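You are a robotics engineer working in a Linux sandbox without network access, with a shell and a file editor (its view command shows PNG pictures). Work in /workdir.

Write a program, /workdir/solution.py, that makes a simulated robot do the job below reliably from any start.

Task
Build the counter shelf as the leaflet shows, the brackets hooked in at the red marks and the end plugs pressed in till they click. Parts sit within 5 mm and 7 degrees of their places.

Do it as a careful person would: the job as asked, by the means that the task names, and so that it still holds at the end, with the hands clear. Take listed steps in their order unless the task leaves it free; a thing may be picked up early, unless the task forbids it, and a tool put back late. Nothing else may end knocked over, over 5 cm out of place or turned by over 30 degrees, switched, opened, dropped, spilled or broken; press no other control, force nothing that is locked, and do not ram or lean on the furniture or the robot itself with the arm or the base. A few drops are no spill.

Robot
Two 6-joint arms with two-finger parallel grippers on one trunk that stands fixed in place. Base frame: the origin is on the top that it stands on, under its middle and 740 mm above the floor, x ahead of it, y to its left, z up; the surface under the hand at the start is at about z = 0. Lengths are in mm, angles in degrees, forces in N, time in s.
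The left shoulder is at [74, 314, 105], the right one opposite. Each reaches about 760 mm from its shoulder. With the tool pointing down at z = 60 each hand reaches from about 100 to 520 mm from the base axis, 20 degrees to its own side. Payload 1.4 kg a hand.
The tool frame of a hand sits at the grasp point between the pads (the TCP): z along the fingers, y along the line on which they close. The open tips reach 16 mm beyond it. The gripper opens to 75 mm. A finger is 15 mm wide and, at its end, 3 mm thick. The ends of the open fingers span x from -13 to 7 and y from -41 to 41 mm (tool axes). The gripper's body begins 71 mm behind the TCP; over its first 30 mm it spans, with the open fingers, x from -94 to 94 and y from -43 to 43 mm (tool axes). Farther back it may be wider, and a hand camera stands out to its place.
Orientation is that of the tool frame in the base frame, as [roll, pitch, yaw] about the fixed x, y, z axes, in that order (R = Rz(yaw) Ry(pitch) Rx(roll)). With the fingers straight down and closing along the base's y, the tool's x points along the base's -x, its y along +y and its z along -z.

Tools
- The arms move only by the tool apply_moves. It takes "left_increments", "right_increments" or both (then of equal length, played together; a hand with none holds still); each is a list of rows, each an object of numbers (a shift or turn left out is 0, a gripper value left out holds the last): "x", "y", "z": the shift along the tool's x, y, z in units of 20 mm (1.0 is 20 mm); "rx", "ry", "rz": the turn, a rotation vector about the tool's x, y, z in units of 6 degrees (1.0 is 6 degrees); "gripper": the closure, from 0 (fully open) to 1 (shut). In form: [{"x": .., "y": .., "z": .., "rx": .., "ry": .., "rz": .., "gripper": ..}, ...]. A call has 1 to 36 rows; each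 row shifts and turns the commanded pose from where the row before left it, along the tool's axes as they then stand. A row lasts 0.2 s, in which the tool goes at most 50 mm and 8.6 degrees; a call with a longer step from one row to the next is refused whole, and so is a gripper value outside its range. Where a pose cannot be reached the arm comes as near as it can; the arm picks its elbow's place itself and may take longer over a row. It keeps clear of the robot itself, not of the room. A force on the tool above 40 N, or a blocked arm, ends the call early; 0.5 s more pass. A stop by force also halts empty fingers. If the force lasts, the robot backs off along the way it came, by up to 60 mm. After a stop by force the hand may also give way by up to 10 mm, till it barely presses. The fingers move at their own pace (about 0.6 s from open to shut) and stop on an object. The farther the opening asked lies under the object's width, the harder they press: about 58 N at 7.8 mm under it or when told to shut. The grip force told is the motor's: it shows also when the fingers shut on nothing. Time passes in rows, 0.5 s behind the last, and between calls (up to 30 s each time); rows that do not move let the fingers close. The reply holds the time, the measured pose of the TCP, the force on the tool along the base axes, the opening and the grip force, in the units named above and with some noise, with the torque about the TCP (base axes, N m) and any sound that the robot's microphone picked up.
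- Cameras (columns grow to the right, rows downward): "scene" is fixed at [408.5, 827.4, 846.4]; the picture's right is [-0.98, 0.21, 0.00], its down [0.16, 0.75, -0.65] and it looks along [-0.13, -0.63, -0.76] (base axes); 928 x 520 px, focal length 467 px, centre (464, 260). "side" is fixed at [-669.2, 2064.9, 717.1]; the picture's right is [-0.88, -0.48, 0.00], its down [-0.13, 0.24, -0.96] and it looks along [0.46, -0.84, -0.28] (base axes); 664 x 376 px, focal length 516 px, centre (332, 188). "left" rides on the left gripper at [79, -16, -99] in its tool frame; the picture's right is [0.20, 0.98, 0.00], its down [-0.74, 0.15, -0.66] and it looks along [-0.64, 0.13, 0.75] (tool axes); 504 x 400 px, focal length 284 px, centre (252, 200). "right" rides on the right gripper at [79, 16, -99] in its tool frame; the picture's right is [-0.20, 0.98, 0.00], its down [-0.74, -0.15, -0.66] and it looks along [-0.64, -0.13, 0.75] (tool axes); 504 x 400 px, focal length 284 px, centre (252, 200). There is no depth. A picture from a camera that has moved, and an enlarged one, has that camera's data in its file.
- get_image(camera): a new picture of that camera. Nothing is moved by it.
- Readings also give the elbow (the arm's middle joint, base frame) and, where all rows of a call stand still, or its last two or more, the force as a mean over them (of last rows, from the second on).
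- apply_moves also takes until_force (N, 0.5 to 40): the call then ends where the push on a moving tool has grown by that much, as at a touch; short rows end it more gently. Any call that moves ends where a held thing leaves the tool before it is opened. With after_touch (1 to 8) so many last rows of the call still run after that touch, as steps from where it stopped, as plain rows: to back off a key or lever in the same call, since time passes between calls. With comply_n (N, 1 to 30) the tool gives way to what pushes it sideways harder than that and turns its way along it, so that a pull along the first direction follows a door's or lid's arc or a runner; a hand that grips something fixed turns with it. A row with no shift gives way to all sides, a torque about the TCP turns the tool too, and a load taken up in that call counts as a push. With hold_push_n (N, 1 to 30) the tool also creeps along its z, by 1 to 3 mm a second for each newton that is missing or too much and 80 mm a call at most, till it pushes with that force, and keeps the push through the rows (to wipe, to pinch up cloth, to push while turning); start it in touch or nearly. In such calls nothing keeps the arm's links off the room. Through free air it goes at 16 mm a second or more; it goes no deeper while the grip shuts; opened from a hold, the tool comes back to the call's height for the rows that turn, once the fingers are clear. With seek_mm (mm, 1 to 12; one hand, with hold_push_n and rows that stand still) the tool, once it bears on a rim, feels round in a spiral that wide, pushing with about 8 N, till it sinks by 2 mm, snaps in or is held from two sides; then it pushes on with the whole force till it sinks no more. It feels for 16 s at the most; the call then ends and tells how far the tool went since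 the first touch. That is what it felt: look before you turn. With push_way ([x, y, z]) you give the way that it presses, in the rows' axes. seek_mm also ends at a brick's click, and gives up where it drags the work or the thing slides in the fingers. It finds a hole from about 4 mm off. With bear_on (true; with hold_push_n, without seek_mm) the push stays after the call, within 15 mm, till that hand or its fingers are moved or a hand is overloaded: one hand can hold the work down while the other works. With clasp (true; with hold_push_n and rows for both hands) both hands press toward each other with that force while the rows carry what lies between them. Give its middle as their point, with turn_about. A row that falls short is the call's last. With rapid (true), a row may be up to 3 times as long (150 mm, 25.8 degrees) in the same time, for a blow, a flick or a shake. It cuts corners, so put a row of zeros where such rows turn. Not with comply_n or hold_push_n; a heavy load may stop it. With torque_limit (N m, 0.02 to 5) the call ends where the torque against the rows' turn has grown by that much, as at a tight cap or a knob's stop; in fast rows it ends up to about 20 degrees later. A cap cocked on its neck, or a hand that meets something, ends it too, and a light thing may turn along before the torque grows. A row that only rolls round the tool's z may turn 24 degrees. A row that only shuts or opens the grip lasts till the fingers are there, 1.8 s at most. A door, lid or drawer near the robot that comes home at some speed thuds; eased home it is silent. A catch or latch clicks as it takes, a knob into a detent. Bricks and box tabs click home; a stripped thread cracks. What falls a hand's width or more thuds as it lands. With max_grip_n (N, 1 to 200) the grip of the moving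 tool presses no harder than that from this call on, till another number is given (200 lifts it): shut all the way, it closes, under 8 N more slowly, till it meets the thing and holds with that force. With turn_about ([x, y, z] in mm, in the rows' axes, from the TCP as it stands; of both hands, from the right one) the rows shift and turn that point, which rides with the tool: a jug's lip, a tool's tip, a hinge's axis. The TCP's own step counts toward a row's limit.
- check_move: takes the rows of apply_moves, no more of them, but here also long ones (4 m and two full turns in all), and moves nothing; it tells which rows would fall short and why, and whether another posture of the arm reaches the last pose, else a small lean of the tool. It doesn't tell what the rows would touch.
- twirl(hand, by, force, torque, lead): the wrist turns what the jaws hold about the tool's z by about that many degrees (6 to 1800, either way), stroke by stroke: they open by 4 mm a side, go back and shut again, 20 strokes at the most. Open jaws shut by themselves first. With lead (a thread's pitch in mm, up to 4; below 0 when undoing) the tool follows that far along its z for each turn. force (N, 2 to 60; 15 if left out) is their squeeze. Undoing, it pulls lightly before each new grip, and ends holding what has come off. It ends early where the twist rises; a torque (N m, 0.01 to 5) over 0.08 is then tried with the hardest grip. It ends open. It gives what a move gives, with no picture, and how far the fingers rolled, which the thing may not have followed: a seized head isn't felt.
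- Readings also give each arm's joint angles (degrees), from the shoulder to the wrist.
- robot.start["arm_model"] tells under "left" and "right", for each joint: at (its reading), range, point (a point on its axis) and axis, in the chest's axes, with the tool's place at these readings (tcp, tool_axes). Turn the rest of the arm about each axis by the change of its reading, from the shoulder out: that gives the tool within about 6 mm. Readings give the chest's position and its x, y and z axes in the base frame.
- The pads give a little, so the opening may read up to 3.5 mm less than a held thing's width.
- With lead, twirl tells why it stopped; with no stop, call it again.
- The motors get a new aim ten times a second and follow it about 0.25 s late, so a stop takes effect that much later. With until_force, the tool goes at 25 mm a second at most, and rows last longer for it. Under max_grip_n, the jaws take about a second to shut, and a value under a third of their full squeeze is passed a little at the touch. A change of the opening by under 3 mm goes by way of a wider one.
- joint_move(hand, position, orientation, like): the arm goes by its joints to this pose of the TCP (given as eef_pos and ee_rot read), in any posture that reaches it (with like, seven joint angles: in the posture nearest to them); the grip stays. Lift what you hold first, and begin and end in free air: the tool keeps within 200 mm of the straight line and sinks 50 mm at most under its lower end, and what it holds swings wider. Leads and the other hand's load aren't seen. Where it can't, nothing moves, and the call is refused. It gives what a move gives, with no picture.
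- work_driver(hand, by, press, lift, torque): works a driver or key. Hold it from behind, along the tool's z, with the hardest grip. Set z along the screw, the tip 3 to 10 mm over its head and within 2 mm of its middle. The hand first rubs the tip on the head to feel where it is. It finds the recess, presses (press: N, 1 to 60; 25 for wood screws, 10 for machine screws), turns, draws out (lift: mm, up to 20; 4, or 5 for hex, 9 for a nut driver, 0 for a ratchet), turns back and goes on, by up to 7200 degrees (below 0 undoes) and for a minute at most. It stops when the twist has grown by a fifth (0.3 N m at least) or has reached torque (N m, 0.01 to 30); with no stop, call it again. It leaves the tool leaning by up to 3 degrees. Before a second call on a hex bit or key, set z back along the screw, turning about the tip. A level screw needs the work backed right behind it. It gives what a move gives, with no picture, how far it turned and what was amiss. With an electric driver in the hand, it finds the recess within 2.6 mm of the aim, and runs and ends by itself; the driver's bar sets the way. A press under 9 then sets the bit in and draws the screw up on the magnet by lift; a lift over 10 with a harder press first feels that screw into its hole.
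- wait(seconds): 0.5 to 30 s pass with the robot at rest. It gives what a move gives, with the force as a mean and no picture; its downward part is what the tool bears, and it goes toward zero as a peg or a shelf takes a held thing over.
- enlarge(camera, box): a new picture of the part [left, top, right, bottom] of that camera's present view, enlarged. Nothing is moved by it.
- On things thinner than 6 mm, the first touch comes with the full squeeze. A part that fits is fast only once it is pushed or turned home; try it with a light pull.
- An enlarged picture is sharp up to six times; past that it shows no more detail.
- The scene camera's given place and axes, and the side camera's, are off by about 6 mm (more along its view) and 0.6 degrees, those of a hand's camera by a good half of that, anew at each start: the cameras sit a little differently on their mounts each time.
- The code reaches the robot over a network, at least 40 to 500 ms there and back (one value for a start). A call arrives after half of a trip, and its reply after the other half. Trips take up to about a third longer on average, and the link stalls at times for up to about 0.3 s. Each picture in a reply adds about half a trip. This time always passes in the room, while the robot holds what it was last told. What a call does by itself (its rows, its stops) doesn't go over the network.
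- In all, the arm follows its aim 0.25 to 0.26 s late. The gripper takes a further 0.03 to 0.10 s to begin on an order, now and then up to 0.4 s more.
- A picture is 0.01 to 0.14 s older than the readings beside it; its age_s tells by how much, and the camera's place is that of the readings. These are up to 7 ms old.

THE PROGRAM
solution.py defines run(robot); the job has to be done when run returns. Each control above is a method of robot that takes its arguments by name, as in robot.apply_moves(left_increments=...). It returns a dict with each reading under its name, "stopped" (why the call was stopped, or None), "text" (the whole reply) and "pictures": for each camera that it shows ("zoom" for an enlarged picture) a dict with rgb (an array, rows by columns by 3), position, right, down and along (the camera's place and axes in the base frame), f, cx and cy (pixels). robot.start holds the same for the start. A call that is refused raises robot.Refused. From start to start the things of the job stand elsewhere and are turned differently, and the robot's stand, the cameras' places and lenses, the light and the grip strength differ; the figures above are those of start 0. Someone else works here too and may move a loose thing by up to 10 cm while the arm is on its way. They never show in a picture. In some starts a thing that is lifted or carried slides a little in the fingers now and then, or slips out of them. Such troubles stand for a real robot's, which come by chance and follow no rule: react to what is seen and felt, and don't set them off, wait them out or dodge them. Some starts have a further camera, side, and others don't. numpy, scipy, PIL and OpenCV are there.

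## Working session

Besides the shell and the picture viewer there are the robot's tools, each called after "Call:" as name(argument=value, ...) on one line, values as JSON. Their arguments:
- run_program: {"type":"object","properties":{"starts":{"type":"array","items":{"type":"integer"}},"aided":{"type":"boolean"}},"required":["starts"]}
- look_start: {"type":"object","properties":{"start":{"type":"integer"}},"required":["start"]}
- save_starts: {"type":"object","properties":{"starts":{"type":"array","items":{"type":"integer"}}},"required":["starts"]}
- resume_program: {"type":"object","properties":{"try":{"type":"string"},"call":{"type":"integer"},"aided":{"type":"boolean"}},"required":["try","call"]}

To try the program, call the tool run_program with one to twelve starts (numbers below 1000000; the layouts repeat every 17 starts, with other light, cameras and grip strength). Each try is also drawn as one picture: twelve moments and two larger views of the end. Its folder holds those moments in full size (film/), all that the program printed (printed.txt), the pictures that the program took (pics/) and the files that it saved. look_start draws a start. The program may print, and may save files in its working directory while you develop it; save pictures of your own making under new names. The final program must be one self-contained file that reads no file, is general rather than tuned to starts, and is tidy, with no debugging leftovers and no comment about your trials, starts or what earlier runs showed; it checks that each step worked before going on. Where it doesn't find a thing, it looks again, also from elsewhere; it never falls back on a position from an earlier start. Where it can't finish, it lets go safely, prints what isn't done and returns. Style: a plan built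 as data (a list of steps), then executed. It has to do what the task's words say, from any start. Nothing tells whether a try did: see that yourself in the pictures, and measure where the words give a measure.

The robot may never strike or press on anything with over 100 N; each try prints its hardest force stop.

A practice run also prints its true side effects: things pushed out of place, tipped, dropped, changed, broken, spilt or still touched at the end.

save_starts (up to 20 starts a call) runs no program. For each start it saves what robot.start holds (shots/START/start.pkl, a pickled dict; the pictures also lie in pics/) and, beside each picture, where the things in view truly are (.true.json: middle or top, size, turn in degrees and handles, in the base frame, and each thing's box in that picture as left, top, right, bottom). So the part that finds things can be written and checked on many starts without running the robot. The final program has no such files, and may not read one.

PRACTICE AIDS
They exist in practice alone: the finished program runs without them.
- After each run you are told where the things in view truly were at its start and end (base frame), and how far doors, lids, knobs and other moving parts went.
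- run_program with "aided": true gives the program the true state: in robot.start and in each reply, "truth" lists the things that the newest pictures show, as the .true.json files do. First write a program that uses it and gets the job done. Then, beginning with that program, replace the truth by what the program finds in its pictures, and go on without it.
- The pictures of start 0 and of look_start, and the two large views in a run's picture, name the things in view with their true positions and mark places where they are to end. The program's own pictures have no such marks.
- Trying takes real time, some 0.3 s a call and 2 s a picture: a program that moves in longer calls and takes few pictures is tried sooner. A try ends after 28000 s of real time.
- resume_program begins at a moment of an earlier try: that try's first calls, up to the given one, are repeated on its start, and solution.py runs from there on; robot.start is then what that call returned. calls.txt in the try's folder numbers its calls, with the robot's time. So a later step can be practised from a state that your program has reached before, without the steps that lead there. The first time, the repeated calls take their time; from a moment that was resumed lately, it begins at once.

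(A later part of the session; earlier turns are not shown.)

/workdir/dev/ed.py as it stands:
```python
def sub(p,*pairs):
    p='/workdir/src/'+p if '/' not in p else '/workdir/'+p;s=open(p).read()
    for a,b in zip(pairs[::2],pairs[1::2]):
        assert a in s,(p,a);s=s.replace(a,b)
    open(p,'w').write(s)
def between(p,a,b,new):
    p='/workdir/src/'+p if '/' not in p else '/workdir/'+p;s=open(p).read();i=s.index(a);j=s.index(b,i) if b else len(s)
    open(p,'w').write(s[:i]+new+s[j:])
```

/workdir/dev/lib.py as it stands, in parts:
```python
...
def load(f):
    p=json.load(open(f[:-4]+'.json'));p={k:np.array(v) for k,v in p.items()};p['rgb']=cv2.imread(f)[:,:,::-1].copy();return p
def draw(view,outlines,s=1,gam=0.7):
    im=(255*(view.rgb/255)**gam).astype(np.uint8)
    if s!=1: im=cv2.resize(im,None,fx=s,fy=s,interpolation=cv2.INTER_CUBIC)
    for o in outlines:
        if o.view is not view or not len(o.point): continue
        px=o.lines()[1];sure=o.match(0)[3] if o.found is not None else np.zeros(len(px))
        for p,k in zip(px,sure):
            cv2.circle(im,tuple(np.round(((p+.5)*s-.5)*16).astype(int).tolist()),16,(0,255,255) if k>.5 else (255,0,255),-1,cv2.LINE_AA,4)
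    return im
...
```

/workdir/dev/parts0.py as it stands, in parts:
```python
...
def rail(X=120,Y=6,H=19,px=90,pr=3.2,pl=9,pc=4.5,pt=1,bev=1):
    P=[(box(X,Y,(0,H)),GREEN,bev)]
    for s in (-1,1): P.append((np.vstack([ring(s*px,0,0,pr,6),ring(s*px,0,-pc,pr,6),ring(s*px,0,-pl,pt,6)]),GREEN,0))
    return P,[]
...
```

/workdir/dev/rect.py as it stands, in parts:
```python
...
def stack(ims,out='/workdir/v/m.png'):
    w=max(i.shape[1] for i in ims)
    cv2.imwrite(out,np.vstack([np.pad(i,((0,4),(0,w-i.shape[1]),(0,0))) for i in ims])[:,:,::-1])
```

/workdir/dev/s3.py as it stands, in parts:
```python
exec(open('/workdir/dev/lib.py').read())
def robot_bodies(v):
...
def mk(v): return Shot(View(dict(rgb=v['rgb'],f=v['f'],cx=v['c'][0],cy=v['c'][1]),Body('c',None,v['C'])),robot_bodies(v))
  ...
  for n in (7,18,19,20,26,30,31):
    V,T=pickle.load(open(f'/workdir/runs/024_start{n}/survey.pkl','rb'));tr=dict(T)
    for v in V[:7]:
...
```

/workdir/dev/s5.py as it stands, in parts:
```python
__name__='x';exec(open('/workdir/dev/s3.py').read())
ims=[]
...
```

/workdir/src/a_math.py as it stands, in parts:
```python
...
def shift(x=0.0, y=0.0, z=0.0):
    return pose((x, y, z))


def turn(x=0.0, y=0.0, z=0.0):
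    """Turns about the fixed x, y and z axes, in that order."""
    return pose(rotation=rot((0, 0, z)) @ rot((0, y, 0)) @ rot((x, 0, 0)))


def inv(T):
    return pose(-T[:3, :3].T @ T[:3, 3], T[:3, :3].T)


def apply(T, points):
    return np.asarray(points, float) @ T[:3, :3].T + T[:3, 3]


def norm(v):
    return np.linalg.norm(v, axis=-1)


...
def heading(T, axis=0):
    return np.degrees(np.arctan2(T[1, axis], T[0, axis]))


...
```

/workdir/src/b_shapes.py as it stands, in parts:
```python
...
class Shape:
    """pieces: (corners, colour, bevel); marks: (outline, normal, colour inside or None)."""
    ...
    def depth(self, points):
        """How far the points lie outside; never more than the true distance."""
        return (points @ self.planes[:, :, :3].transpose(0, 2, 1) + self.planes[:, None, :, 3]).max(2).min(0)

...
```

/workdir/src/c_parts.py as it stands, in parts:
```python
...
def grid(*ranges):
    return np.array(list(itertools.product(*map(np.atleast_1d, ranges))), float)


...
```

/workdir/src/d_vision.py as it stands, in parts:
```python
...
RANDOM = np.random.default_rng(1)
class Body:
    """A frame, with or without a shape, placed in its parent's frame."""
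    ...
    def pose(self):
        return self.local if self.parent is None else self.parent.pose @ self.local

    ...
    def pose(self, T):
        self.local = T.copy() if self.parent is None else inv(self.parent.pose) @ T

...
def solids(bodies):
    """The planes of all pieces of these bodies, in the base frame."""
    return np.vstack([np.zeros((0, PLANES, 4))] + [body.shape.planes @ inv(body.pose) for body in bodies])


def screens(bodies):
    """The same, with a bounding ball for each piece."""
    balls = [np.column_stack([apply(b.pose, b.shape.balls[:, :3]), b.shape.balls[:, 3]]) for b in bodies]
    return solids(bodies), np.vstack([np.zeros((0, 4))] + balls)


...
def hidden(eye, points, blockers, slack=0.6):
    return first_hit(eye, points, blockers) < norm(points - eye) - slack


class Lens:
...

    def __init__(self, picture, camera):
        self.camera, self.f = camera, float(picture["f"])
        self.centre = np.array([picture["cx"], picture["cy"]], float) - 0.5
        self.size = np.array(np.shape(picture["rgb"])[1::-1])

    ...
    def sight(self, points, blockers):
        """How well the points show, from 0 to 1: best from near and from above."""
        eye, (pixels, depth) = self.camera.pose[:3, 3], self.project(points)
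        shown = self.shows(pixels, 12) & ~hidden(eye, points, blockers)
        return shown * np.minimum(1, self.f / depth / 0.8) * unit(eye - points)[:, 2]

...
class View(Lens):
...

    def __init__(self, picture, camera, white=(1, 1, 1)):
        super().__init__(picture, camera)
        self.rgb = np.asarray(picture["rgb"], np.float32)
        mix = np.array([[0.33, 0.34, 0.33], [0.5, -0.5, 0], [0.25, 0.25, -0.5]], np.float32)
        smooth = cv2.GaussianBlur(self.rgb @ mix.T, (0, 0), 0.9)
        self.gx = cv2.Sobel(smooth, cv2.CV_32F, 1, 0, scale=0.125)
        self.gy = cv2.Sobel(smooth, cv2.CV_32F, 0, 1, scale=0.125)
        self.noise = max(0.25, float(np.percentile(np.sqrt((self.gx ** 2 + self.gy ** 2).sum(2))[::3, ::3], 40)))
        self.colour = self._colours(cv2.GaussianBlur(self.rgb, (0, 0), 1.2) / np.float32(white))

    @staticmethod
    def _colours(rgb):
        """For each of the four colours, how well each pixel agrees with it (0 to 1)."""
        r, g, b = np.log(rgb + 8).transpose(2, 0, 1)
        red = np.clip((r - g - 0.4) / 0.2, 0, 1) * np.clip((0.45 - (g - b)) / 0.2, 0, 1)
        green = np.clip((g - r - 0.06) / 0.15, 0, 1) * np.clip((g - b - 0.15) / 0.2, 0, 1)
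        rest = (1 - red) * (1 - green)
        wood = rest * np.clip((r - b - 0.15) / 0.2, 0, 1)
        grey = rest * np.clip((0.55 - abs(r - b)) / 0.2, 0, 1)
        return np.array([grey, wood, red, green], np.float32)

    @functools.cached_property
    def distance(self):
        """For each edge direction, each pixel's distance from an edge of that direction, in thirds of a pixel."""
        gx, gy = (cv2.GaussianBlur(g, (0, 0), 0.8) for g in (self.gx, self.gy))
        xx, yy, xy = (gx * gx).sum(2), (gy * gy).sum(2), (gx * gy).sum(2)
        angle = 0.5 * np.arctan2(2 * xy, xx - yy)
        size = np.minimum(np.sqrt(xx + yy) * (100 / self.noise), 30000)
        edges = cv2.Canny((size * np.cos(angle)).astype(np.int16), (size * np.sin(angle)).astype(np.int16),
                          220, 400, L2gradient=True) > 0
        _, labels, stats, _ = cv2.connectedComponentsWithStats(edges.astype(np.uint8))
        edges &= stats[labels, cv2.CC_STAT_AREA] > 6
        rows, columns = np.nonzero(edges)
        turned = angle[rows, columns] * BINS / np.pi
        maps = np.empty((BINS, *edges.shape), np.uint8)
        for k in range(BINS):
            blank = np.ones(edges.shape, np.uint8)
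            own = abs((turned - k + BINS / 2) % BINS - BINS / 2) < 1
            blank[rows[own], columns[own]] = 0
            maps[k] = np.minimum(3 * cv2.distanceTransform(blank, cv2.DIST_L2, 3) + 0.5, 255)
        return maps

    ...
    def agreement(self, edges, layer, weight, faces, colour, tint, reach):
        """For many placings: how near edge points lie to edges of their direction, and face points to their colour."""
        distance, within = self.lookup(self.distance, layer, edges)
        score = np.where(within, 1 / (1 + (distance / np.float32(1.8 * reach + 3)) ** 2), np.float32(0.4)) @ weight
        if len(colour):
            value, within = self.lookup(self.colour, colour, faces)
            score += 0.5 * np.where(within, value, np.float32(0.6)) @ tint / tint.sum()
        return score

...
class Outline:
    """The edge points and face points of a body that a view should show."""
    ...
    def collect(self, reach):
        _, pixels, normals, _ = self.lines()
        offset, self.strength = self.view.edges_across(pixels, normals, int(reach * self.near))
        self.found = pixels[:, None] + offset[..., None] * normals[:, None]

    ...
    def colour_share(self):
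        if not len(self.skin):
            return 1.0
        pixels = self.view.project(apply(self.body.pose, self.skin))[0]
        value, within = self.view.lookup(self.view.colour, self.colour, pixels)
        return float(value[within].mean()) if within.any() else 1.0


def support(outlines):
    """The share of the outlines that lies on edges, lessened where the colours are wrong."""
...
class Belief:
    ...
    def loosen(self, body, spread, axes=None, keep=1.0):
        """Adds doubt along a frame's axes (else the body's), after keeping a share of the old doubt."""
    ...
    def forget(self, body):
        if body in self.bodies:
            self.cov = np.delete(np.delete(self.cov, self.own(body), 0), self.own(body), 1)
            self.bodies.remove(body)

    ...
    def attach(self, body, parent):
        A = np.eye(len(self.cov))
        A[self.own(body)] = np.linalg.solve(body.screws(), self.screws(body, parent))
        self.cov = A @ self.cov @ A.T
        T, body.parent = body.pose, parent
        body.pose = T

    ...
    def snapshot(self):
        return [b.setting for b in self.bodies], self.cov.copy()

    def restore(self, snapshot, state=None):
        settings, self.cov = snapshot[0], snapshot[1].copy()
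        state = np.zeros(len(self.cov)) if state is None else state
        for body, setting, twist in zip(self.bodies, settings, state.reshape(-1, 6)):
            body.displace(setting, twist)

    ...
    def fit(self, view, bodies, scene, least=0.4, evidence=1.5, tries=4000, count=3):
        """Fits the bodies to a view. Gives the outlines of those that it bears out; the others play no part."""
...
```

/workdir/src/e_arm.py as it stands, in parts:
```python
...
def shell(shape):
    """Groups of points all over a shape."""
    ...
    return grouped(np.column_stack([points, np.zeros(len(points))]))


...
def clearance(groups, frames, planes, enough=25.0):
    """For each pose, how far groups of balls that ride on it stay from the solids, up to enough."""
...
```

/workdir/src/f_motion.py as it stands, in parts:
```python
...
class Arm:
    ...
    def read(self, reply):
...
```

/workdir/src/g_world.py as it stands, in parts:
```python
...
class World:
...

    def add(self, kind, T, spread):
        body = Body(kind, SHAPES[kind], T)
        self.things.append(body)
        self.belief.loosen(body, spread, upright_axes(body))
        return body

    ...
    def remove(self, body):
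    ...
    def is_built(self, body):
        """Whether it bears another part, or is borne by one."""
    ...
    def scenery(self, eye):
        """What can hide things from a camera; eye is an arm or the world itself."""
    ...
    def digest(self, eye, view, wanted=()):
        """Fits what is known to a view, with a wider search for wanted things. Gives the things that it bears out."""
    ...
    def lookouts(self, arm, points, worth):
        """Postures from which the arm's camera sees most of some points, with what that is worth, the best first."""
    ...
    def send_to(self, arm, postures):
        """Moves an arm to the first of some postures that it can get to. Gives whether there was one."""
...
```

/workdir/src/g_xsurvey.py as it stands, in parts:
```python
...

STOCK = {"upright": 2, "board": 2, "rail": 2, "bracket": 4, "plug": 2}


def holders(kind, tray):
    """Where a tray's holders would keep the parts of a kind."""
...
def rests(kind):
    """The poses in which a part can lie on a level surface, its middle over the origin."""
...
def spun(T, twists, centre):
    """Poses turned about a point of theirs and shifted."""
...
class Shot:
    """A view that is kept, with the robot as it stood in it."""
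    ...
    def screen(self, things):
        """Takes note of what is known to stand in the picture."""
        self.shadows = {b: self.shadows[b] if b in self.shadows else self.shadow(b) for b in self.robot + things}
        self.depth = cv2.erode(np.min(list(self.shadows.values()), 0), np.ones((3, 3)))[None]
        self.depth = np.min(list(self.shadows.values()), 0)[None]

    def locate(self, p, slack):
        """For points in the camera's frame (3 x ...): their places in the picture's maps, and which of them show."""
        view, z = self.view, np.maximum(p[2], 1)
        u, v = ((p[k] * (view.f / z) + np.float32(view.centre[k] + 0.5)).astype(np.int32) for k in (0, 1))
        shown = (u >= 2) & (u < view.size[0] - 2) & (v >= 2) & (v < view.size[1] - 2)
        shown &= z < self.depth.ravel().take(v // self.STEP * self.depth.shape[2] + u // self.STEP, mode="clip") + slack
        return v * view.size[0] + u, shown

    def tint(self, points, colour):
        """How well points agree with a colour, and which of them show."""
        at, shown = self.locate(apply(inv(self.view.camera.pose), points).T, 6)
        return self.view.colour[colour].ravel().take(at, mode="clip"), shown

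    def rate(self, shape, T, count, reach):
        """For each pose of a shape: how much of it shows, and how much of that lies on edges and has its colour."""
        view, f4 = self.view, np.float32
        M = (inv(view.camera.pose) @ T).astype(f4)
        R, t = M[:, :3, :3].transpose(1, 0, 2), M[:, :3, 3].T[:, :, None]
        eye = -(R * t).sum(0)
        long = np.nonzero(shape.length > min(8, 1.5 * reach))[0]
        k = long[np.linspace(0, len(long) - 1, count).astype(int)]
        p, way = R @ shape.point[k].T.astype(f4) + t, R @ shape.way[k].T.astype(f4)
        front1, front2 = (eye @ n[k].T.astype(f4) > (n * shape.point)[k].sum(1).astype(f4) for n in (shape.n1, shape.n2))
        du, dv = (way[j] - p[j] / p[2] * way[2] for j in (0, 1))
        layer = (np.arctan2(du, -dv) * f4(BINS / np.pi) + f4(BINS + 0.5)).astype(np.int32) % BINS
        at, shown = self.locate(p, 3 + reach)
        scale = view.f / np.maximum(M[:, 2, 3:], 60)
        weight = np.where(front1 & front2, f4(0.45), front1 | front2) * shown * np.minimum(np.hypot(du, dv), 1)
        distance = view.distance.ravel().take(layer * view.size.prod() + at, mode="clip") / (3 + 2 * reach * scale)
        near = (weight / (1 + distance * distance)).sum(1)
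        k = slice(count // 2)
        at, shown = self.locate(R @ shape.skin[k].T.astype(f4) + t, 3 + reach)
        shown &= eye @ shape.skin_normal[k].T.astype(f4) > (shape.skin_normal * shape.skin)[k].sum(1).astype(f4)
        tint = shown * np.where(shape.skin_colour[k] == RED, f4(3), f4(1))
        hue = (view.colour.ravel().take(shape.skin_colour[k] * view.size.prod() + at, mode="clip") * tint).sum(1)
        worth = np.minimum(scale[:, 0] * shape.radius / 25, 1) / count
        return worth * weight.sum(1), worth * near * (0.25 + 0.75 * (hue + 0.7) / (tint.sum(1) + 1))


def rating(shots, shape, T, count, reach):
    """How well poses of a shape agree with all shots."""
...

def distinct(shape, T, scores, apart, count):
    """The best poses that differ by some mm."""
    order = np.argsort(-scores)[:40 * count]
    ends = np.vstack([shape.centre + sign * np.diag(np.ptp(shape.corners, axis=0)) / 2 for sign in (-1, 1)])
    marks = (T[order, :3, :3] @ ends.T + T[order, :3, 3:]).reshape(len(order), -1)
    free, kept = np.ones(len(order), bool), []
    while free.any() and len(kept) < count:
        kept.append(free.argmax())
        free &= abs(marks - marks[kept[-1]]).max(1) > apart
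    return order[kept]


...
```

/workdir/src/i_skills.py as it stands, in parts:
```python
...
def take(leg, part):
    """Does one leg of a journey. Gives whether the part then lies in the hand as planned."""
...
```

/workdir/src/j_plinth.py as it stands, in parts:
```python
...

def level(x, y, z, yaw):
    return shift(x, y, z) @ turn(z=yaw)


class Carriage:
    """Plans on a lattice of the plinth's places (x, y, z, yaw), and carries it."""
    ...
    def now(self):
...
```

View /workdir/v/m.png

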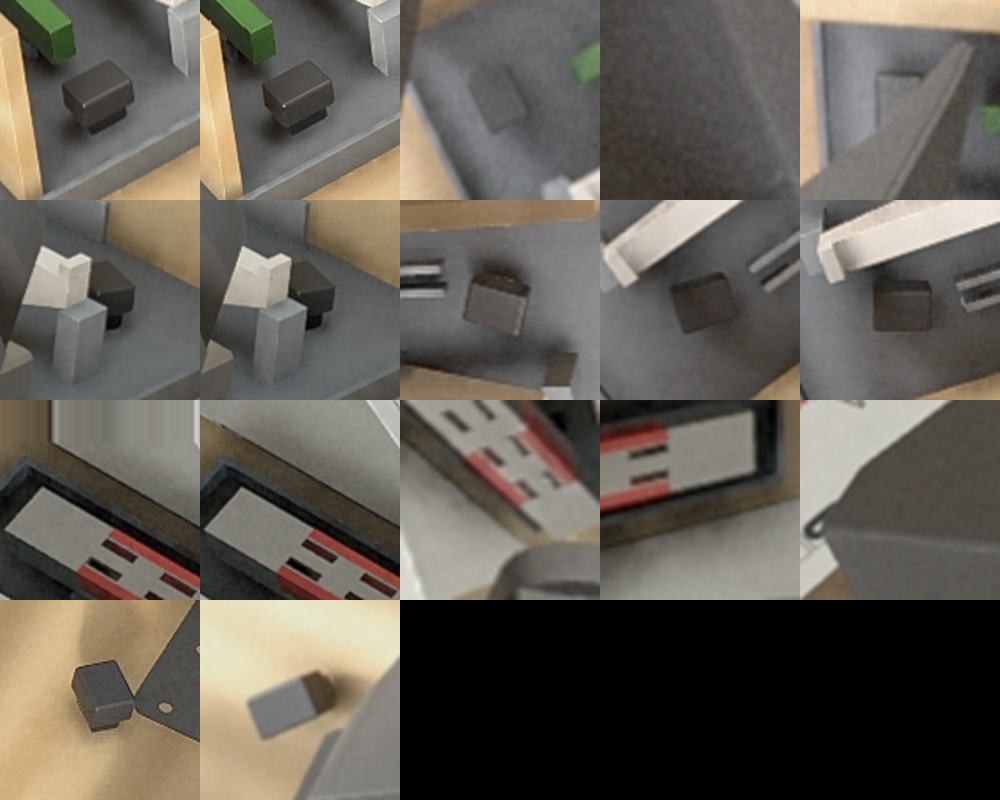

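```bash
cd /workdir && export OMP_NUM_THREADS=1 && cat > /tmp/e1.py <<'E'
exec(open('/workdir/dev/ed.py').read())
sub('d_vision.py','''        self.rgb = np.asarray(picture["rgb"], np.float32)
''','''        self.rgb = np.asarray(picture["rgb"], np.uint8)
        rgb = np.float32(self.rgb)
''','''def __init__(self, picture, camera, white=(1, 1, 1)):''','def __init__(self, picture, camera):',
'''        smooth = cv2.GaussianBlur(self.rgb @ mix.T, (0, 0), 0.9)
        self.gx = cv2.Sobel(smooth, cv2.CV_32F, 1, 0, scale=0.125)
        self.gy = cv2.Sobel(smooth, cv2.CV_32F, 0, 1, scale=0.125)
        self.noise = max(0.25, float(np.percentile(np.sqrt((self.gx ** 2 + self.gy ** 2).sum(2))[::3, ::3], 40)))
        self.colour = self._colours(cv2.GaussianBlur(self.rgb, (0, 0), 1.2) / np.float32(white))
''','''        smooth = cv2.GaussianBlur(rgb @ mix.T, (0, 0), 0.9)
        self.gx, self.gy = (np.int16(cv2.Sobel(smooth, cv2.CV_32F, k, 1 - k, scale=16)) for k in (1, 0))
        self.noise = max(32.0, float(np.percentile(norm(np.hypot(self.gx[::3, ::3], self.gy[::3, ::3])), 40)))
        self.colour = self._colours(cv2.GaussianBlur(rgb, (0, 0), 1.2))
''','how well each pixel agrees with it (0 to 1)','how well each pixel agrees with it (0 to 255)',
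'return np.array([grey, wood, red, green], np.float32)','return np.uint8(255 * np.array([grey, wood, red, green]))',
'cv2.GaussianBlur(g, (0, 0), 0.8) for g in','cv2.GaussianBlur(np.float32(g), (0, 0), 0.8) for g in',
'np.where(within, value, np.float32(0.6))','np.where(within, value / np.float32(255), np.float32(0.6))',
'return float(value[within].mean()) if','return float(value[within].mean()) / 255 if')
sub('dev/lib.py','im=(255*(view.rgb/255)**gam)','im=(255*(view.rgb/255.)**gam)')
between('g_xsurvey.py','@functools.cache\ndef likeness','@functools.cache\ndef rests','''@functools.cache
def loaded(tray):
    """The shape of a tray with the two large parts in it."""
    pieces, marks = [piece for piece in SHAPES[tray].pieces if piece[0][:, 2].max() < 16], []
    for kind in ("upright", "board"):
        (T,) = holders(kind, tray)
        pieces += [(apply(T, corners), *rest) for corners, *rest in SHAPES[kind].pieces]
        marks += [(apply(T, outline), T[:3, :3] @ normal, colour) for outline, normal, colour in SHAPES[kind].marks if colour]
    return Shape(pieces, marks)


''')
sub('g_xsurvey.py','''        self.depth = cv2.erode(np.min(list(self.shadows.values()), 0), np.ones((3, 3)))[None]
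        self.depth = np.min(list(self.shadows.values()), 0)[None]''','''        self.depth = np.min(list(self.shadows.values()), 0)''',
'self.depth.shape[2]','self.depth.shape[1]','.take(at, mode="clip"), shown','.take(at, mode="clip") / 255, shown',
'* tint).sum(1)\n','* tint).sum(1) / 255\n',
'''STOCK = {"upright": 2, "board": 2, "rail": 2, "bracket": 4, "plug": 2}
''','''# count: how many there are; reach: the mm by which a first guess may be off; tries: how many guesses that takes;
# zone: for the large things, the least and the most of x, y and yaw
Stock = collections.namedtuple("Stock", "count reach tries zone", defaults=[None])
STOCK = {"left tray": Stock(1, 12, 15000, ((230, 100, -125), (500, 700, -55))),
         "right tray": Stock(1, 12, 15000, ((230, -650, -125), (500, -50, -55))),
         "leaflet": Stock(1, 14, 8000, ((380, -220, -115), (600, 320, -65))),
         "plinth": Stock(1, 10, 40000, ((120, -250, 0), (420, 350, 360))),
         "upright": Stock(2, 8, 40000), "board": Stock(2, 10, 40000), "rail": Stock(2, 8, 10000),
         "bracket": Stock(4, 7, 40000), "plug": Stock(2, 4, 50000)}
TRAYS = ("left tray", "right tray")
''')
between('g_xsurvey.py','def distinct(',None,'''def distinct(shape, T, scores, apart, count, crowd):
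    """The best poses that differ by some mm, with no more than a crowd of them in one spot."""
    order = np.argsort(-scores)[:40 * count]
    ends = np.vstack([shape.centre + sign * np.diag(np.ptp(shape.corners, axis=0)) / 2 for sign in (0, -1, 1)])
    marks = T[order, :3, :3] @ ends.T + T[order, :3, 3:]
    room, kept = np.full(len(order), crowd), []
    while (room > 0).any() and len(kept) < count:
        kept.append((room > 0).argmax())
        away = abs(marks - marks[kept[-1]]).max(1)
        room -= (away[:, 0] < 20) + crowd * (away.max(1) <= apart)
    return order[kept]


def search(shots, shape, T, reach, merit, wobble):
    """The best placings of a shape and their scores, from coarse to fine, starting from many poses."""
    count = 36
    while True:
        scores = rating(shots, shape, T, count, reach)
        best = np.argsort(-scores)[:4000]
        T, scores = T[best], scores[best] + merit(T[best], reach)
        if reach < 1:
            best = distinct(shape, T, scores, 1, 6, 1)
            return T[best], scores[best]
        T = T[distinct(shape, T, scores, reach, 160 if count == 36 else 60, 12 if count == 36 else 7)]
        spread = 0.55 * reach * np.r_[1, 1, wobble, np.degrees(np.r_[wobble, wobble, 1] / shape.radius)]
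        tries = np.repeat(T, 6000 // len(T), 0)
        T = np.vstack([T, spun(tries, spread * RANDOM.standard_normal((len(tries), 6)), shape.centre)])
        count, reach = min(count + 16, 110), 0.7 * reach


class Survey:
    """Looks around with all cameras till every thing is found; lost ones are sought first where they last were."""

    def __init__(self, world, lost=()):
        self.world, self.lost, self.shots, self.hunches = world, lost, [], []
        self.points = grid(range(60, 631, 30), range(-720, 781, 30), 20)
        self.covered = np.zeros(len(self.points))

    def missing(self):
        return [kind for kind, stock in STOCK.items() if len(self.world.find(kind)) < stock.count]

    def likelihood(self, points):
        """How likely it is that something missing lies at each of some points."""
        def around(middle, x, y):
            return np.exp(-0.5 * (((points - middle)[:, :2] / (x, y)) ** 2).sum(1))

        zones = [np.array(STOCK[kind].zone)[:, :2] for kind in self.missing() if STOCK[kind].zone]
        value = sum(2 * around((*zone.mean(0), 0), *np.ptp(zone, axis=0) / 3.5) for zone in zones)
        value += sum(around(b.middle - (40, 0, 0), 160, 130) for b in self.world.things if b.name in TRAYS) * (0.1 if self.lost else 1)
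        return 0.01 + value + sum(3 * around(b.middle, 90, 90) for b in self.lost)

    def worth(self):
        """What a look at each point of the table is worth now."""
        worth = self.likelihood(self.points) * (0.02 + np.exp(-1.5 * self.covered))
        for middle in self.hunches:
            worth[norm(self.points - middle).argmin()] += 0.25 * worth.sum()
        return worth

    def shoot(self, eye, spot=None, width=None):
        world = self.world
        view = world.view(eye, spot, width)
        world.digest(eye, view)
        if eye is not world:
            view.camera = Body(eye.name, parent=eye.camera)
            world.belief.loosen(view.camera, (0.1, 0.02))
            world.belief.attach(view.camera, None)
        self.covered += view.sight(self.points, screens(world.scenery(eye)))
        self.shots.append(Shot(view, [b for b in world.scenery(eye) if b not in world.things]))
        alike = [shot for shot in self.shots if (shot.view.camera is world.camera) == (eye is world)]
        if len(alike) > (4 if eye is world else 10):
            self.discard(alike[0])

    def discard(self, shot):
        self.shots.remove(shot)
        if shot.view.camera is not self.world.camera:
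            self.world.belief.forget(shot.view.camera)

    def look_from_afar(self):
        """Enlarges the part of the scene camera's view that is worth most."""
        world, points = self.world, self.points
        worth = self.worth() * (world.lens.sight(points, screens(world.scenery(world))) > 0)
        spot = max(points[np.argsort(-worth)[:200:4]], key=lambda point: worth @ (norm(points - point) < 220))
        self.shoot(world, spot, 400)

    def look_from_near(self, arms):
        """Brings the camera of one of the arms to where it is worth most."""
        worth = self.worth()
        choices = [c for arm in arms if not arm.held for c in self.world.lookouts(arm, self.points, worth)]
        for _, arm, q in sorted(choices, key=lambda choice: -choice[0]):
            if self.world.send_to(arm, [q]):
                self.shoot(arm)
                for middle in [m for m in self.hunches if arm.lens.sight(m[None], screens(arm.fingers))[0]][:2]:
                    self.shoot(arm, middle, 170)
                return

    def verdict(self, body):
        """How well the shots bear a thing out, how many do, and how many should."""
        outlines = [Outline(shot.view, body, screens(self.world.things + shot.robot)) for shot in self.shots]
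        outlines = [o for o in outlines if o.weight.sum() > 2]
        for outline in outlines:
            outline.collect(5)
        good, all_ = ({tuple(o.view.camera.pose[:3, 3] // 30) for o in outlines if support([o]) > least} for least in (0.45, -1))
        return support(outlines), len(good), len(all_)

    def weed(self):
        """Forgets the loose things that are no longer where they were."""
        for body in [b for b in self.world.things if b.parent is None and not self.world.is_built(b)]:
            share, good, shown = self.verdict(body)
            if share < 0.25 and shown > 1 and not good:
                note("weeded", body.name, body.middle, share, shown)
                self.world.remove(body)

    def levels(self, points):
        """The height of the surface that bears a thing at each of some points."""
        level = np.zeros(len(points))
        for body in self.world.things:
            corners = apply(body.pose, body.shape.pieces[0][0])
            if np.ptp(corners[:, 2]) < 25 and body.shape.radius > 150 and body.name != "upright":
                top = corners[:, 2].max()
                inside = body.shape.depth(apply(inv(body.pose), points * (1, 1, 0) + (0, 0, top - 4))) < 0
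                level[inside & ((top < 25) | (RANDOM.random(len(points)) < 0.4))] = top
        return level

    def guesses(self, kind):
        """Poses in which a thing may lie, drawn where the shots show its colour."""
        stock, shape, poses = STOCK[kind], SHAPES[kind], np.array(rests(kind))
        if stock.zone:
            x, y, yaw = RANDOM.uniform(*stock.zone, (stock.tries, 3)).T
            return spun(np.tile(np.eye(4), (len(x), 1, 1)), np.column_stack([x, y, 0 * x, 0 * x, 0 * x, yaw]), np.zeros(3))
        odds, count = self.likelihood(self.points) ** 0.5 * (self.covered > 0), 3 * stock.tries
        places = self.points[RANDOM.choice(len(odds), count, p=odds / odds.sum())] + RANDOM.uniform(-15, 15, (count, 3))
        places[:, 2] = self.levels(places)
        poses = poses[RANDOM.integers(len(poses), size=count) * ((kind != "plug") | (RANDOM.random(count) < 0.4))]
        middles = places + poses[:, :3, :3] @ shape.centre + poses[:, :3, 3]
        tint, shown = np.transpose([shot.tint(middles, shape.skin_colour[0]) for shot in self.shots], (1, 0, 2))
        odds = ((tint * shown).sum(0) / (shown.sum(0) + 0.5)) ** 5 + 1e-9
        k = RANDOM.choice(count, stock.tries, p=odds / odds.sum())
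        T = spun(poses[k], np.column_stack([places[k], np.zeros((len(k), 2)), RANDOM.uniform(0, 360, len(k))]), shape.centre)
        return np.array([*T, *(b.pose @ H for b in self.world.things if b.name in TRAYS for H in holders(kind, b.name))])

    def bear_out(self, bodies, shots):
        for shot in shots:
            self.world.belief.fit(shot.view, bodies, self.world.things + shot.robot, tries=1500, count=2)

    def find_tray(self, kind):
        """Looks for a loaded tray in the newest shot, whose camera may still be well off."""
        world, shot = self.world, self.shots[-1]
        shot.screen(world.things)
        wobble = 0.1 if shot.view.camera is world.camera else 0.6
        found = search([shot], loaded(kind), self.guesses(kind), STOCK[kind].reach, lambda T, reach: 0, wobble)
        for T, score in list(zip(*found))[:2]:
            start = world.belief.snapshot()
            bodies = [world.add(kind, level(*T[:2, 3], 0, heading(T)), (15, 15, 0.3, 0.1, 0.1, 2.5))]
            for part in ("upright", "board"):
                bodies.append(world.add(part, holders(part, kind)[0], (1, 0.4), bodies[0]))
            self.bear_out(bodies, self.shots[::-1])
            verdicts = [self.verdict(b) for b in bodies]
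            note("tray", kind, bodies[0].middle, heading(T), score, np.array(verdicts))
            if all(good for _, good, _ in verdicts[1:]) and np.mean([v[0] for v in verdicts]) > 0.5:
                for body in bodies[1:]:
                    world.belief.attach(body, None)
                return
            for body in bodies:
                world.remove(body)
            world.belief.restore(start)

    def find(self, kind):
        """Adds the things of a kind that two shots bear out; a doubtful one is kept as a hunch."""
        world, stock, shape = self.world, STOCK[kind], SHAPES[kind]
        earlier = np.reshape([b.pose for b in self.lost if b.name == kind], (-1, 4, 4))

        def merit(T, reach):
            """A thing rests on something, and lies in nothing."""
            room = clearance(shell(shape), T, solids([world.table, *world.things]), 10.0)
            there = (abs(T[:, None] - earlier)[:, :, :3].max(3).max(2) < 4).any(1)
            return np.where(there, 0, -0.02 * np.maximum(0, abs(room) - 1 - 0.5 * reach))

        for shot in self.shots:
            shot.screen(world.things)
        found = search(self.shots, shape, np.vstack([self.guesses(kind), earlier]), stock.reach, merit, 0.1 if stock.zone else 0.6)
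        hunch = None
        for T, score in zip(*found):
            if kind not in self.missing() or score < 0.28 or merit(T[None], 4)[0] < 0:
                continue
            start = world.belief.snapshot()
            body = world.add(kind, level(*T[:2, 3], 0, heading(T)) if stock.zone else T, (3, 3, 0.3, 0.1, 0.1, 1) if stock.zone else (1.5, 2))
            self.bear_out([body], self.shots)
            share, good, shown = self.verdict(body)
            note("try", kind, body.middle, body.pose[2, :3], heading(body.pose), score, share, good, shown)
            if share < 0.45 or good < 2:
                hunch = body.middle if hunch is None and share > 0.4 else hunch
                world.remove(body)
                world.belief.restore(start)
        self.hunches += [hunch] * (hunch is not None and kind in self.missing())

    def complete(self, rounds=10):
        """Gives whether all things are found."""
        world = self.world
        try:
            for number in range(rounds):
                for look in (self.look_from_afar, lambda: self.look_from_near(world.arms)):
                    look()
                    for kind in TRAYS:
                        if kind in self.missing() and not self.lost:
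                            self.find_tray(kind)
                if number:
                    self.weed()
                    self.hunches = []
                    for kind in self.missing():
                        self.find(kind)
                    if not self.missing():
                        break
        finally:
            for shot in list(self.shots):
                self.discard(shot)
        return not self.missing()
''')
sub('g_world.py','''    def add(self, kind, T, spread):
        body = Body(kind, SHAPES[kind], T)''','''    def add(self, kind, T, spread, parent=None):
        body = Body(kind, SHAPES[kind], T, parent)''')
sub('j_plinth.py','''def level(x, y, z, yaw):
    return shift(x, y, z) @ turn(z=yaw)


''','')
sub('a_math.py','''def inv(T):''','''def level(x, y, z, yaw):
    return shift(x, y, z) @ turn(z=yaw)


def inv(T):''')
sub('g_xsurvey.py','''        level = np.zeros(len(points))''','''        heights = np.zeros(len(points))''','level[inside &','heights[inside &','        return level\n','        return heights\n')
E
python3 /tmp/e1.py && cat > dev/s6.py <<'E'
__name__='x';exec(open('/workdir/dev/s3.py').read())
def fmt(w):
    if isinstance(w,(float,np.floating)): return f'{w:.2f}'
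    if isinstance(w,np.ndarray): return '['+' '.join(f'{v:.1f}' for v in w.ravel())+']'
    return str(w)
def note(*w): print('   ',*map(fmt,w))
class R: pass
for n in map(int,sys.argv[1:]):
    V,T=pickle.load(open(f'/workdir/runs/024_start{n}/survey.pkl','rb'));print(n)
    R.start=pickle.load(open(f'/workdir/shots/{n%17}/start.pkl','rb'));W=World(R);S=Survey(W);t=time.process_time()
    al=[Body(k,SHAPES[k],p) for k,p in T]
    for v in V:
        if v['tag'] in('zoom','part','over'):
            s=mk(v);W.belief.loosen(s.view.camera,(8,2) if v['tag']=='over' else (1,.2));S.shots.append(s);S.covered+=s.view.sight(S.points,screens(s.robot))
            S.bear_out(W.things,[s])
            for kind in TRAYS:
                if kind in S.missing() and kind.split()[0]==v['eye']: S.find_tray(kind)
    for kind in S.missing(): S.find(kind)
    print('missing',S.missing(),time.process_time()-t,[(b.name[:3],int(min(norm(b.middle-o.middle) for o in al if o.name==b.name)),'%.1f'%S.verdict(b)[0]) for b in W.things])
E
python3 dev/s6.py 19 20
```

```text
19
    tray left tray [382.7 405.8 20.5] -90.24 0.41 [0.5 1.0 1.0 0.7 1.0 1.0 0.9 1.0 1.0]
    tray right tray [373.7 -269.0 20.5] -87.75 0.42 [0.5 1.0 1.0 0.7 1.0 1.0 0.7 1.0 1.0]
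    try leaflet [516.1 66.4 132.7] [-0.0 0.0 1.0] -89.45 0.36 0.43 6 10
    try plinth [241.9 70.3 34.1] [-0.0 -0.0 1.0] -69.79 0.44 0.74 10 11
    try rail [401.5 -292.4 24.8] [-0.0 0.1 1.0] -0.01 0.60 0.80 5 5
    try bracket [313.6 383.5 34.6] [0.0 0.0 1.0] -89.73 0.64 0.80 6 6
    try plug [545.0 -67.0 13.8] [0.2 0.2 1.0] -118.65 0.51 0.46 1 2
    try plug [511.6 298.9 16.3] [-0.9 -0.1 0.4] -99.71 0.51 0.51 2 3
    try plug [297.5 583.3 11.9] [0.0 0.0 1.0] -106.65 0.50 0.82 3 3
missing ['leaflet', 'rail', 'bracket'] 23.090340413 [('lef', 0, '0.6'), ('upr', 0, '0.8'), ('boa', 1, '0.8'), ('rig', 1, '0.5'), ('upr', 0, '0.7'), ('boa', 1, '0.9'), ('pli', 0, '0.7'), ('rai', 0, '0.8'), ('bra', 0, '0.8'), ('plu', 356, '0.5'), ('plu', 1, '0.8')]
20
    tray left tray [385.9 359.4 20.5] -88.48 0.48 [0.4 0.0 1.0 0.7 1.0 1.0 0.7 1.0 1.0]
    tray right tray [379.7 -319.0 20.5] -92.26 0.49 [0.7 1.0 1.0 0.7 1.0 1.0 0.9 1.0 1.0]
    try leaflet [513.6 21.9 133.4] [0.0 -0.0 1.0] -90.19 0.38 0.57 8 9
    try plinth [302.7 22.6 35.1] [-0.0 -0.0 1.0] -92.68 0.48 0.63 7 9
    try rail [402.5 384.6 31.7] [0.0 0.0 -1.0] 0.28 0.54 0.73 6 6
    try rail [354.7 -467.3 4.7] [0.0 -1.0 -0.0] -8.95 0.51 0.94 3 3
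    try bracket [313.1 334.2 34.8] [0.0 0.0 1.0] -89.78 0.61 0.76 6 6
    try bracket [315.2 -295.7 34.7] [-0.0 0.0 1.0] -92.21 0.59 0.70 6 6
    try plug [246.4 388.2 19.3] [-0.0 0.0 1.0] 87.22 0.50 0.81 2 2
missing ['bracket', 'plug'] 24.164464652999996 [('lef', 0, '0.6'), ('upr', 1, '0.8'), ('boa', 1, '0.8'), ('rig', 1, '0.6'), ('upr', 1, '0.8'), ('boa', 1, '0.9'), ('lea', 3, '0.6'), ('pli', 0, '0.6'), ('rai', 7, '0.7'), ('rai', 0, '0.9'), ('bra', 0, '0.8'), ('bra', 0, '0.7'), ('plu', 1, '0.8')]
```

```bash
cd /workdir && export OMP_NUM_THREADS=1 && cat > /tmp/e1.py <<'E'
exec(open('/workdir/dev/ed.py').read())
between('g_xsurvey.py','def distinct(','class Survey:','''def distinct(shape, T, scores, apart, count, crowd):
    """The best poses that differ by some mm, with no more than a crowd of them in one spot."""
    order = np.argsort(-scores)[:12000]
    ends = np.vstack([shape.centre, shape.centre + np.diag(np.ptp(shape.corners, axis=0)) / 2])
    marks = (T[order, :3, :3] @ ends.T + T[order, :3, 3:]).transpose(2, 1, 0).astype(np.float32)
    room, kept = np.full(len(order), crowd), []
    while (room > 0).any() and len(kept) < count:
        kept.append((room > 0).argmax())
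        away = abs(marks - marks[:, :, kept[-1], None]).max(1)
        room -= (away[0] < 12 + 0.2 * shape.radius) + crowd * (away.max(0) <= apart)
    return order[kept]


def search(shots, shape, T, reach, merit, wobble):
    """The best placings of a shape and their scores. The most promising of many poses climb, from coarse to fine."""
    points, count = 36, 260
    T = T[distinct(shape, T, rating(shots, shape, T, points, reach), reach, count, 14)]
    while reach > 0.8:
        spread = 0.55 * reach * np.r_[1, 1, wobble, np.degrees(np.r_[wobble, wobble, 1] / shape.radius)]
        twists = spread * RANDOM.standard_normal((len(T), 7000 // count, 6))
        twists[:, 0], points, reach = 0, min(points + 12, 110), 0.75 * reach
        tries = spun(np.repeat(T, twists.shape[1], 0), twists.reshape(-1, 6), shape.centre)
        best = np.argsort(-rating(shots, shape, tries, points, reach).reshape(len(T), -1))[:, :4]
        mean = spun(T, np.take_along_axis(twists, best[..., None], 1).mean(1), shape.centre)
        T = np.stack([mean, tries[best[:, 0] + twists.shape[1] * np.arange(len(T))]], 1).reshape(-1, 4, 4)
        scores = rating(shots, shape, T, points, reach) + merit(T, reach)
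        better = scores.reshape(-1, 2).argmax(1) + np.arange(0, len(T), 2)
        count = max(50, int(0.7 * count))
        best = better[distinct(shape, T[better], scores[better], reach, count, max(4, count // 18))]
        T, scores = T[best], scores[best]
    best = distinct(shape, T, scores, 1, 6, 1)
    return T[best], scores[best]


''')
sub('g_xsurvey.py','''    def find_tray(self, kind):''','''    def face_up(self, rail):
        """Turns a rail over if its pegs show on the other side of the bar."""
        over = rail.pose @ shift(z=20) @ turn(x=180)
        bar, votes = solids([rail])[:1], []
        for T in (rail.pose, over):
            pegs, vote = apply(T, grid((-PEG_X, PEG_X), (-1, 1), (-3, -5))), 0
            for shot in self.shots:
                eye, (tint, shown) = shot.view.camera.pose[:3, 3], shot.tint(pegs, GREEN)
                apart = ~hidden(eye, 2 * pegs - eye, (bar - (0, 0, 0, 1.5), np.array([[*rail.middle, 130]])))
                vote += (tint - 0.4) @ (shown & apart)
            votes.append(vote + 0.5 * T[2, 2])
        note("pegs", np.array(votes))
        if votes[1] > votes[0]:
            rail.pose = over

    def find_tray(self, kind):''',
'''            share, good, shown = self.verdict(body)
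            note("try"''','''            if kind == "rail":
                self.face_up(body)
            share, good, shown = self.verdict(body)
            note("try"''',
'if share < 0.45 or good < 2:','if share < stock.proof * (1 - 0.015 * self.round) or good < 2:',
'"count reach tries zone"','"count reach tries proof zone"',
'Stock(1, 12, 15000, (','Stock(1, 12, 15000, 0.45, (','Stock(1, 14, 8000, (','Stock(1, 14, 8000, 0.35, (','Stock(1, 10, 40000, (','Stock(1, 10, 40000, 0.55, (',
'''"upright": Stock(2, 8, 40000), "board": Stock(2, 10, 40000), "rail": Stock(2, 8, 10000),
         "bracket": Stock(4, 7, 40000), "plug": Stock(2, 4, 50000)}''','''"upright": Stock(2, 8, 40000, 0.55), "board": Stock(2, 10, 40000, 0.55), "rail": Stock(2, 8, 10000, 0.55),
         "bracket": Stock(4, 7, 40000, 0.58), "plug": Stock(2, 4, 50000, 0.65)}''',
'''# zone: for''','''# proof: the share of its edges that must show; zone: for''',
'self.covered = np.zeros(len(self.points))','self.covered, self.round = np.zeros(len(self.points)), 0',
'for number in range(rounds):','for self.round in range(rounds):','if number:','if self.round:')
E
python3 /tmp/e1.py; python3 dev/s6.py 19 20 31 | grep -v "tray \["
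```

```text
19
    try leaflet [600.9 2.3 132.4] [0.0 -0.0 1.0] -88.99 0.35 0.36 2 5
    try plinth [248.7 57.5 34.6] [-0.0 -0.0 1.0] -69.62 0.33 0.43 5 11
    try plinth [128.8 -206.2 34.3] [0.0 0.0 1.0] 90.02 0.30 0.34 2 6
    try plinth [138.8 106.1 34.5] [-0.0 -0.0 1.0] -159.55 0.30 0.50 3 6
    pegs [0.5 -0.5]
    try rail [400.5 -291.5 24.1] [-0.0 0.0 1.0] -0.01 0.57 0.80 5 5
    pegs [0.5 -0.5]
    try rail [405.9 423.7 25.1] [0.0 0.0 1.0] 0.50 0.44 0.71 4 6
    try bracket [482.8 -241.0 21.1] [0.0 0.3 0.9] 89.78 0.60 0.65 5 5
    try bracket [302.2 -236.8 33.0] [-0.1 0.1 1.0] 74.48 0.54 0.70 4 5
    try bracket [317.1 373.1 35.9] [0.0 0.0 1.0] -89.24 0.54 0.71 4 5
    try bracket [472.5 375.5 37.5] [0.0 0.0 1.0] -89.29 0.52 0.74 5 5
    try plug [508.7 291.9 20.5] [-0.9 -0.0 0.4] -94.25 0.51 0.31 0 3
    try plug [298.3 574.9 14.3] [-0.1 0.0 1.0] -105.59 0.42 0.85 3 3
    try plug [102.5 -187.6 12.5] [-0.0 0.0 1.0] 137.99 0.39 0.67 3 3
missing ['plinth'] 22.528098334 [('lef', 9, '0.6'), ('upr', 10, '0.8'), ('boa', 9, '0.7'), ('rig', 1, '0.6'), ('upr', 1, '0.7'), ('boa', 1, '0.9'), ('lea', 109, '0.3'), ('rai', 1, '0.8'), ('rai', 8, '0.8'), ('bra', 1, '0.7'), ('bra', 1, '0.7'), ('bra', 10, '0.7'), ('bra', 9, '0.7'), ('plu', 8, '0.8'), ('plu', 1, '0.7')]
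20
    try leaflet [513.6 21.3 133.3] [0.0 -0.0 1.0] -90.19 0.36 0.56 7 9
    try plinth [302.8 22.3 34.2] [-0.0 -0.0 1.0] -92.74 0.45 0.70 7 9
    pegs [0.5 -0.5]
    try rail [402.9 384.3 23.6] [-0.0 0.0 1.0] -179.84 0.52 0.78 6 6
    pegs [4.0 -6.4]
    try rail [355.5 -466.8 4.4] [-0.0 -1.0 -0.0] -8.92 0.47 0.93 3 3
    try bracket [313.4 334.1 34.6] [0.0 0.0 1.0] -89.86 0.60 0.75 6 6
    try bracket [315.7 -295.3 35.3] [-0.0 0.0 1.0] -92.27 0.58 0.70 6 6
    try bracket [448.8 -286.5 32.3] [0.0 0.1 1.0] 82.62 0.54 0.65 5 5
    try bracket [468.6 334.6 35.6] [-0.0 0.0 1.0] -89.79 0.53 0.71 5 5
    try plug [247.0 388.2 18.7] [-0.0 -0.0 1.0] 88.52 0.48 0.78 4 4
    try plug [276.8 -335.2 18.9] [-0.0 0.0 1.0] -22.17 0.41 0.73 4 4
missing [] 19.748745965999998 [('lef', 0, '0.6'), ('upr', 1, '0.8'), ('boa', 1, '0.8'), ('rig', 0, '0.7'), ('upr', 1, '0.8'), ('boa', 0, '0.8'), ('lea', 3, '0.7'), ('pli', 1, '0.7'), ('rai', 1, '0.8'), ('rai', 1, '0.9'), ('bra', 1, '0.8'), ('bra', 0, '0.7'), ('bra', 1, '0.7'), ('bra', 0, '0.7'), ('plu', 1, '0.8'), ('plu', 0, '0.7')]
31
    try leaflet [514.1 21.7 133.6] [0.0 -0.0 1.0] -90.23 0.32 0.50 5 7
    try plinth [222.0 32.4 33.9] [0.0 0.0 1.0] 106.28 0.36 0.53 8 8
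    pegs [0.5 -0.5]
    try rail [401.9 -343.1 24.7] [-0.0 0.0 1.0] 179.66 0.58 0.82 5 5
    pegs [0.5 -0.5]
    try rail [402.9 396.9 24.0] [0.0 -0.1 1.0] 0.46 0.47 0.66 6 6
    try bracket [468.8 -278.8 36.4] [-0.0 -0.0 1.0] 83.68 0.65 0.74 4 5
    try bracket [469.9 348.5 34.8] [-0.0 -0.0 1.0] -89.48 0.58 0.75 5 5
    try bracket [313.4 -292.4 35.1] [-0.0 0.0 1.0] -90.35 0.57 0.68 6 6
    try bracket [314.8 347.4 35.1] [0.0 0.0 1.0] -89.77 0.55 0.66 5 6
    try plug [169.9 446.1 11.8] [-0.0 0.0 1.0] 93.04 0.47 0.87 3 3
    try plug [289.0 -447.6 11.5] [0.0 0.0 1.0] 20.55 0.43 0.81 4 4
missing ['plinth'] 20.973849194000003 [('lef', 1, '0.6'), ('upr', 1, '0.6'), ('boa', 1, '0.7'), ('rig', 1, '0.7'), ('upr', 1, '0.8'), ('boa', 0, '0.8'), ('lea', 3, '0.5'), ('rai', 0, '0.8'), ('rai', 0, '0.8'), ('bra', 1, '0.7'), ('bra', 2, '0.8'), ('bra', 1, '0.7'), ('bra', 1, '0.7'), ('plu', 1, '0.9'), ('plu', 900, '0.8')]
```

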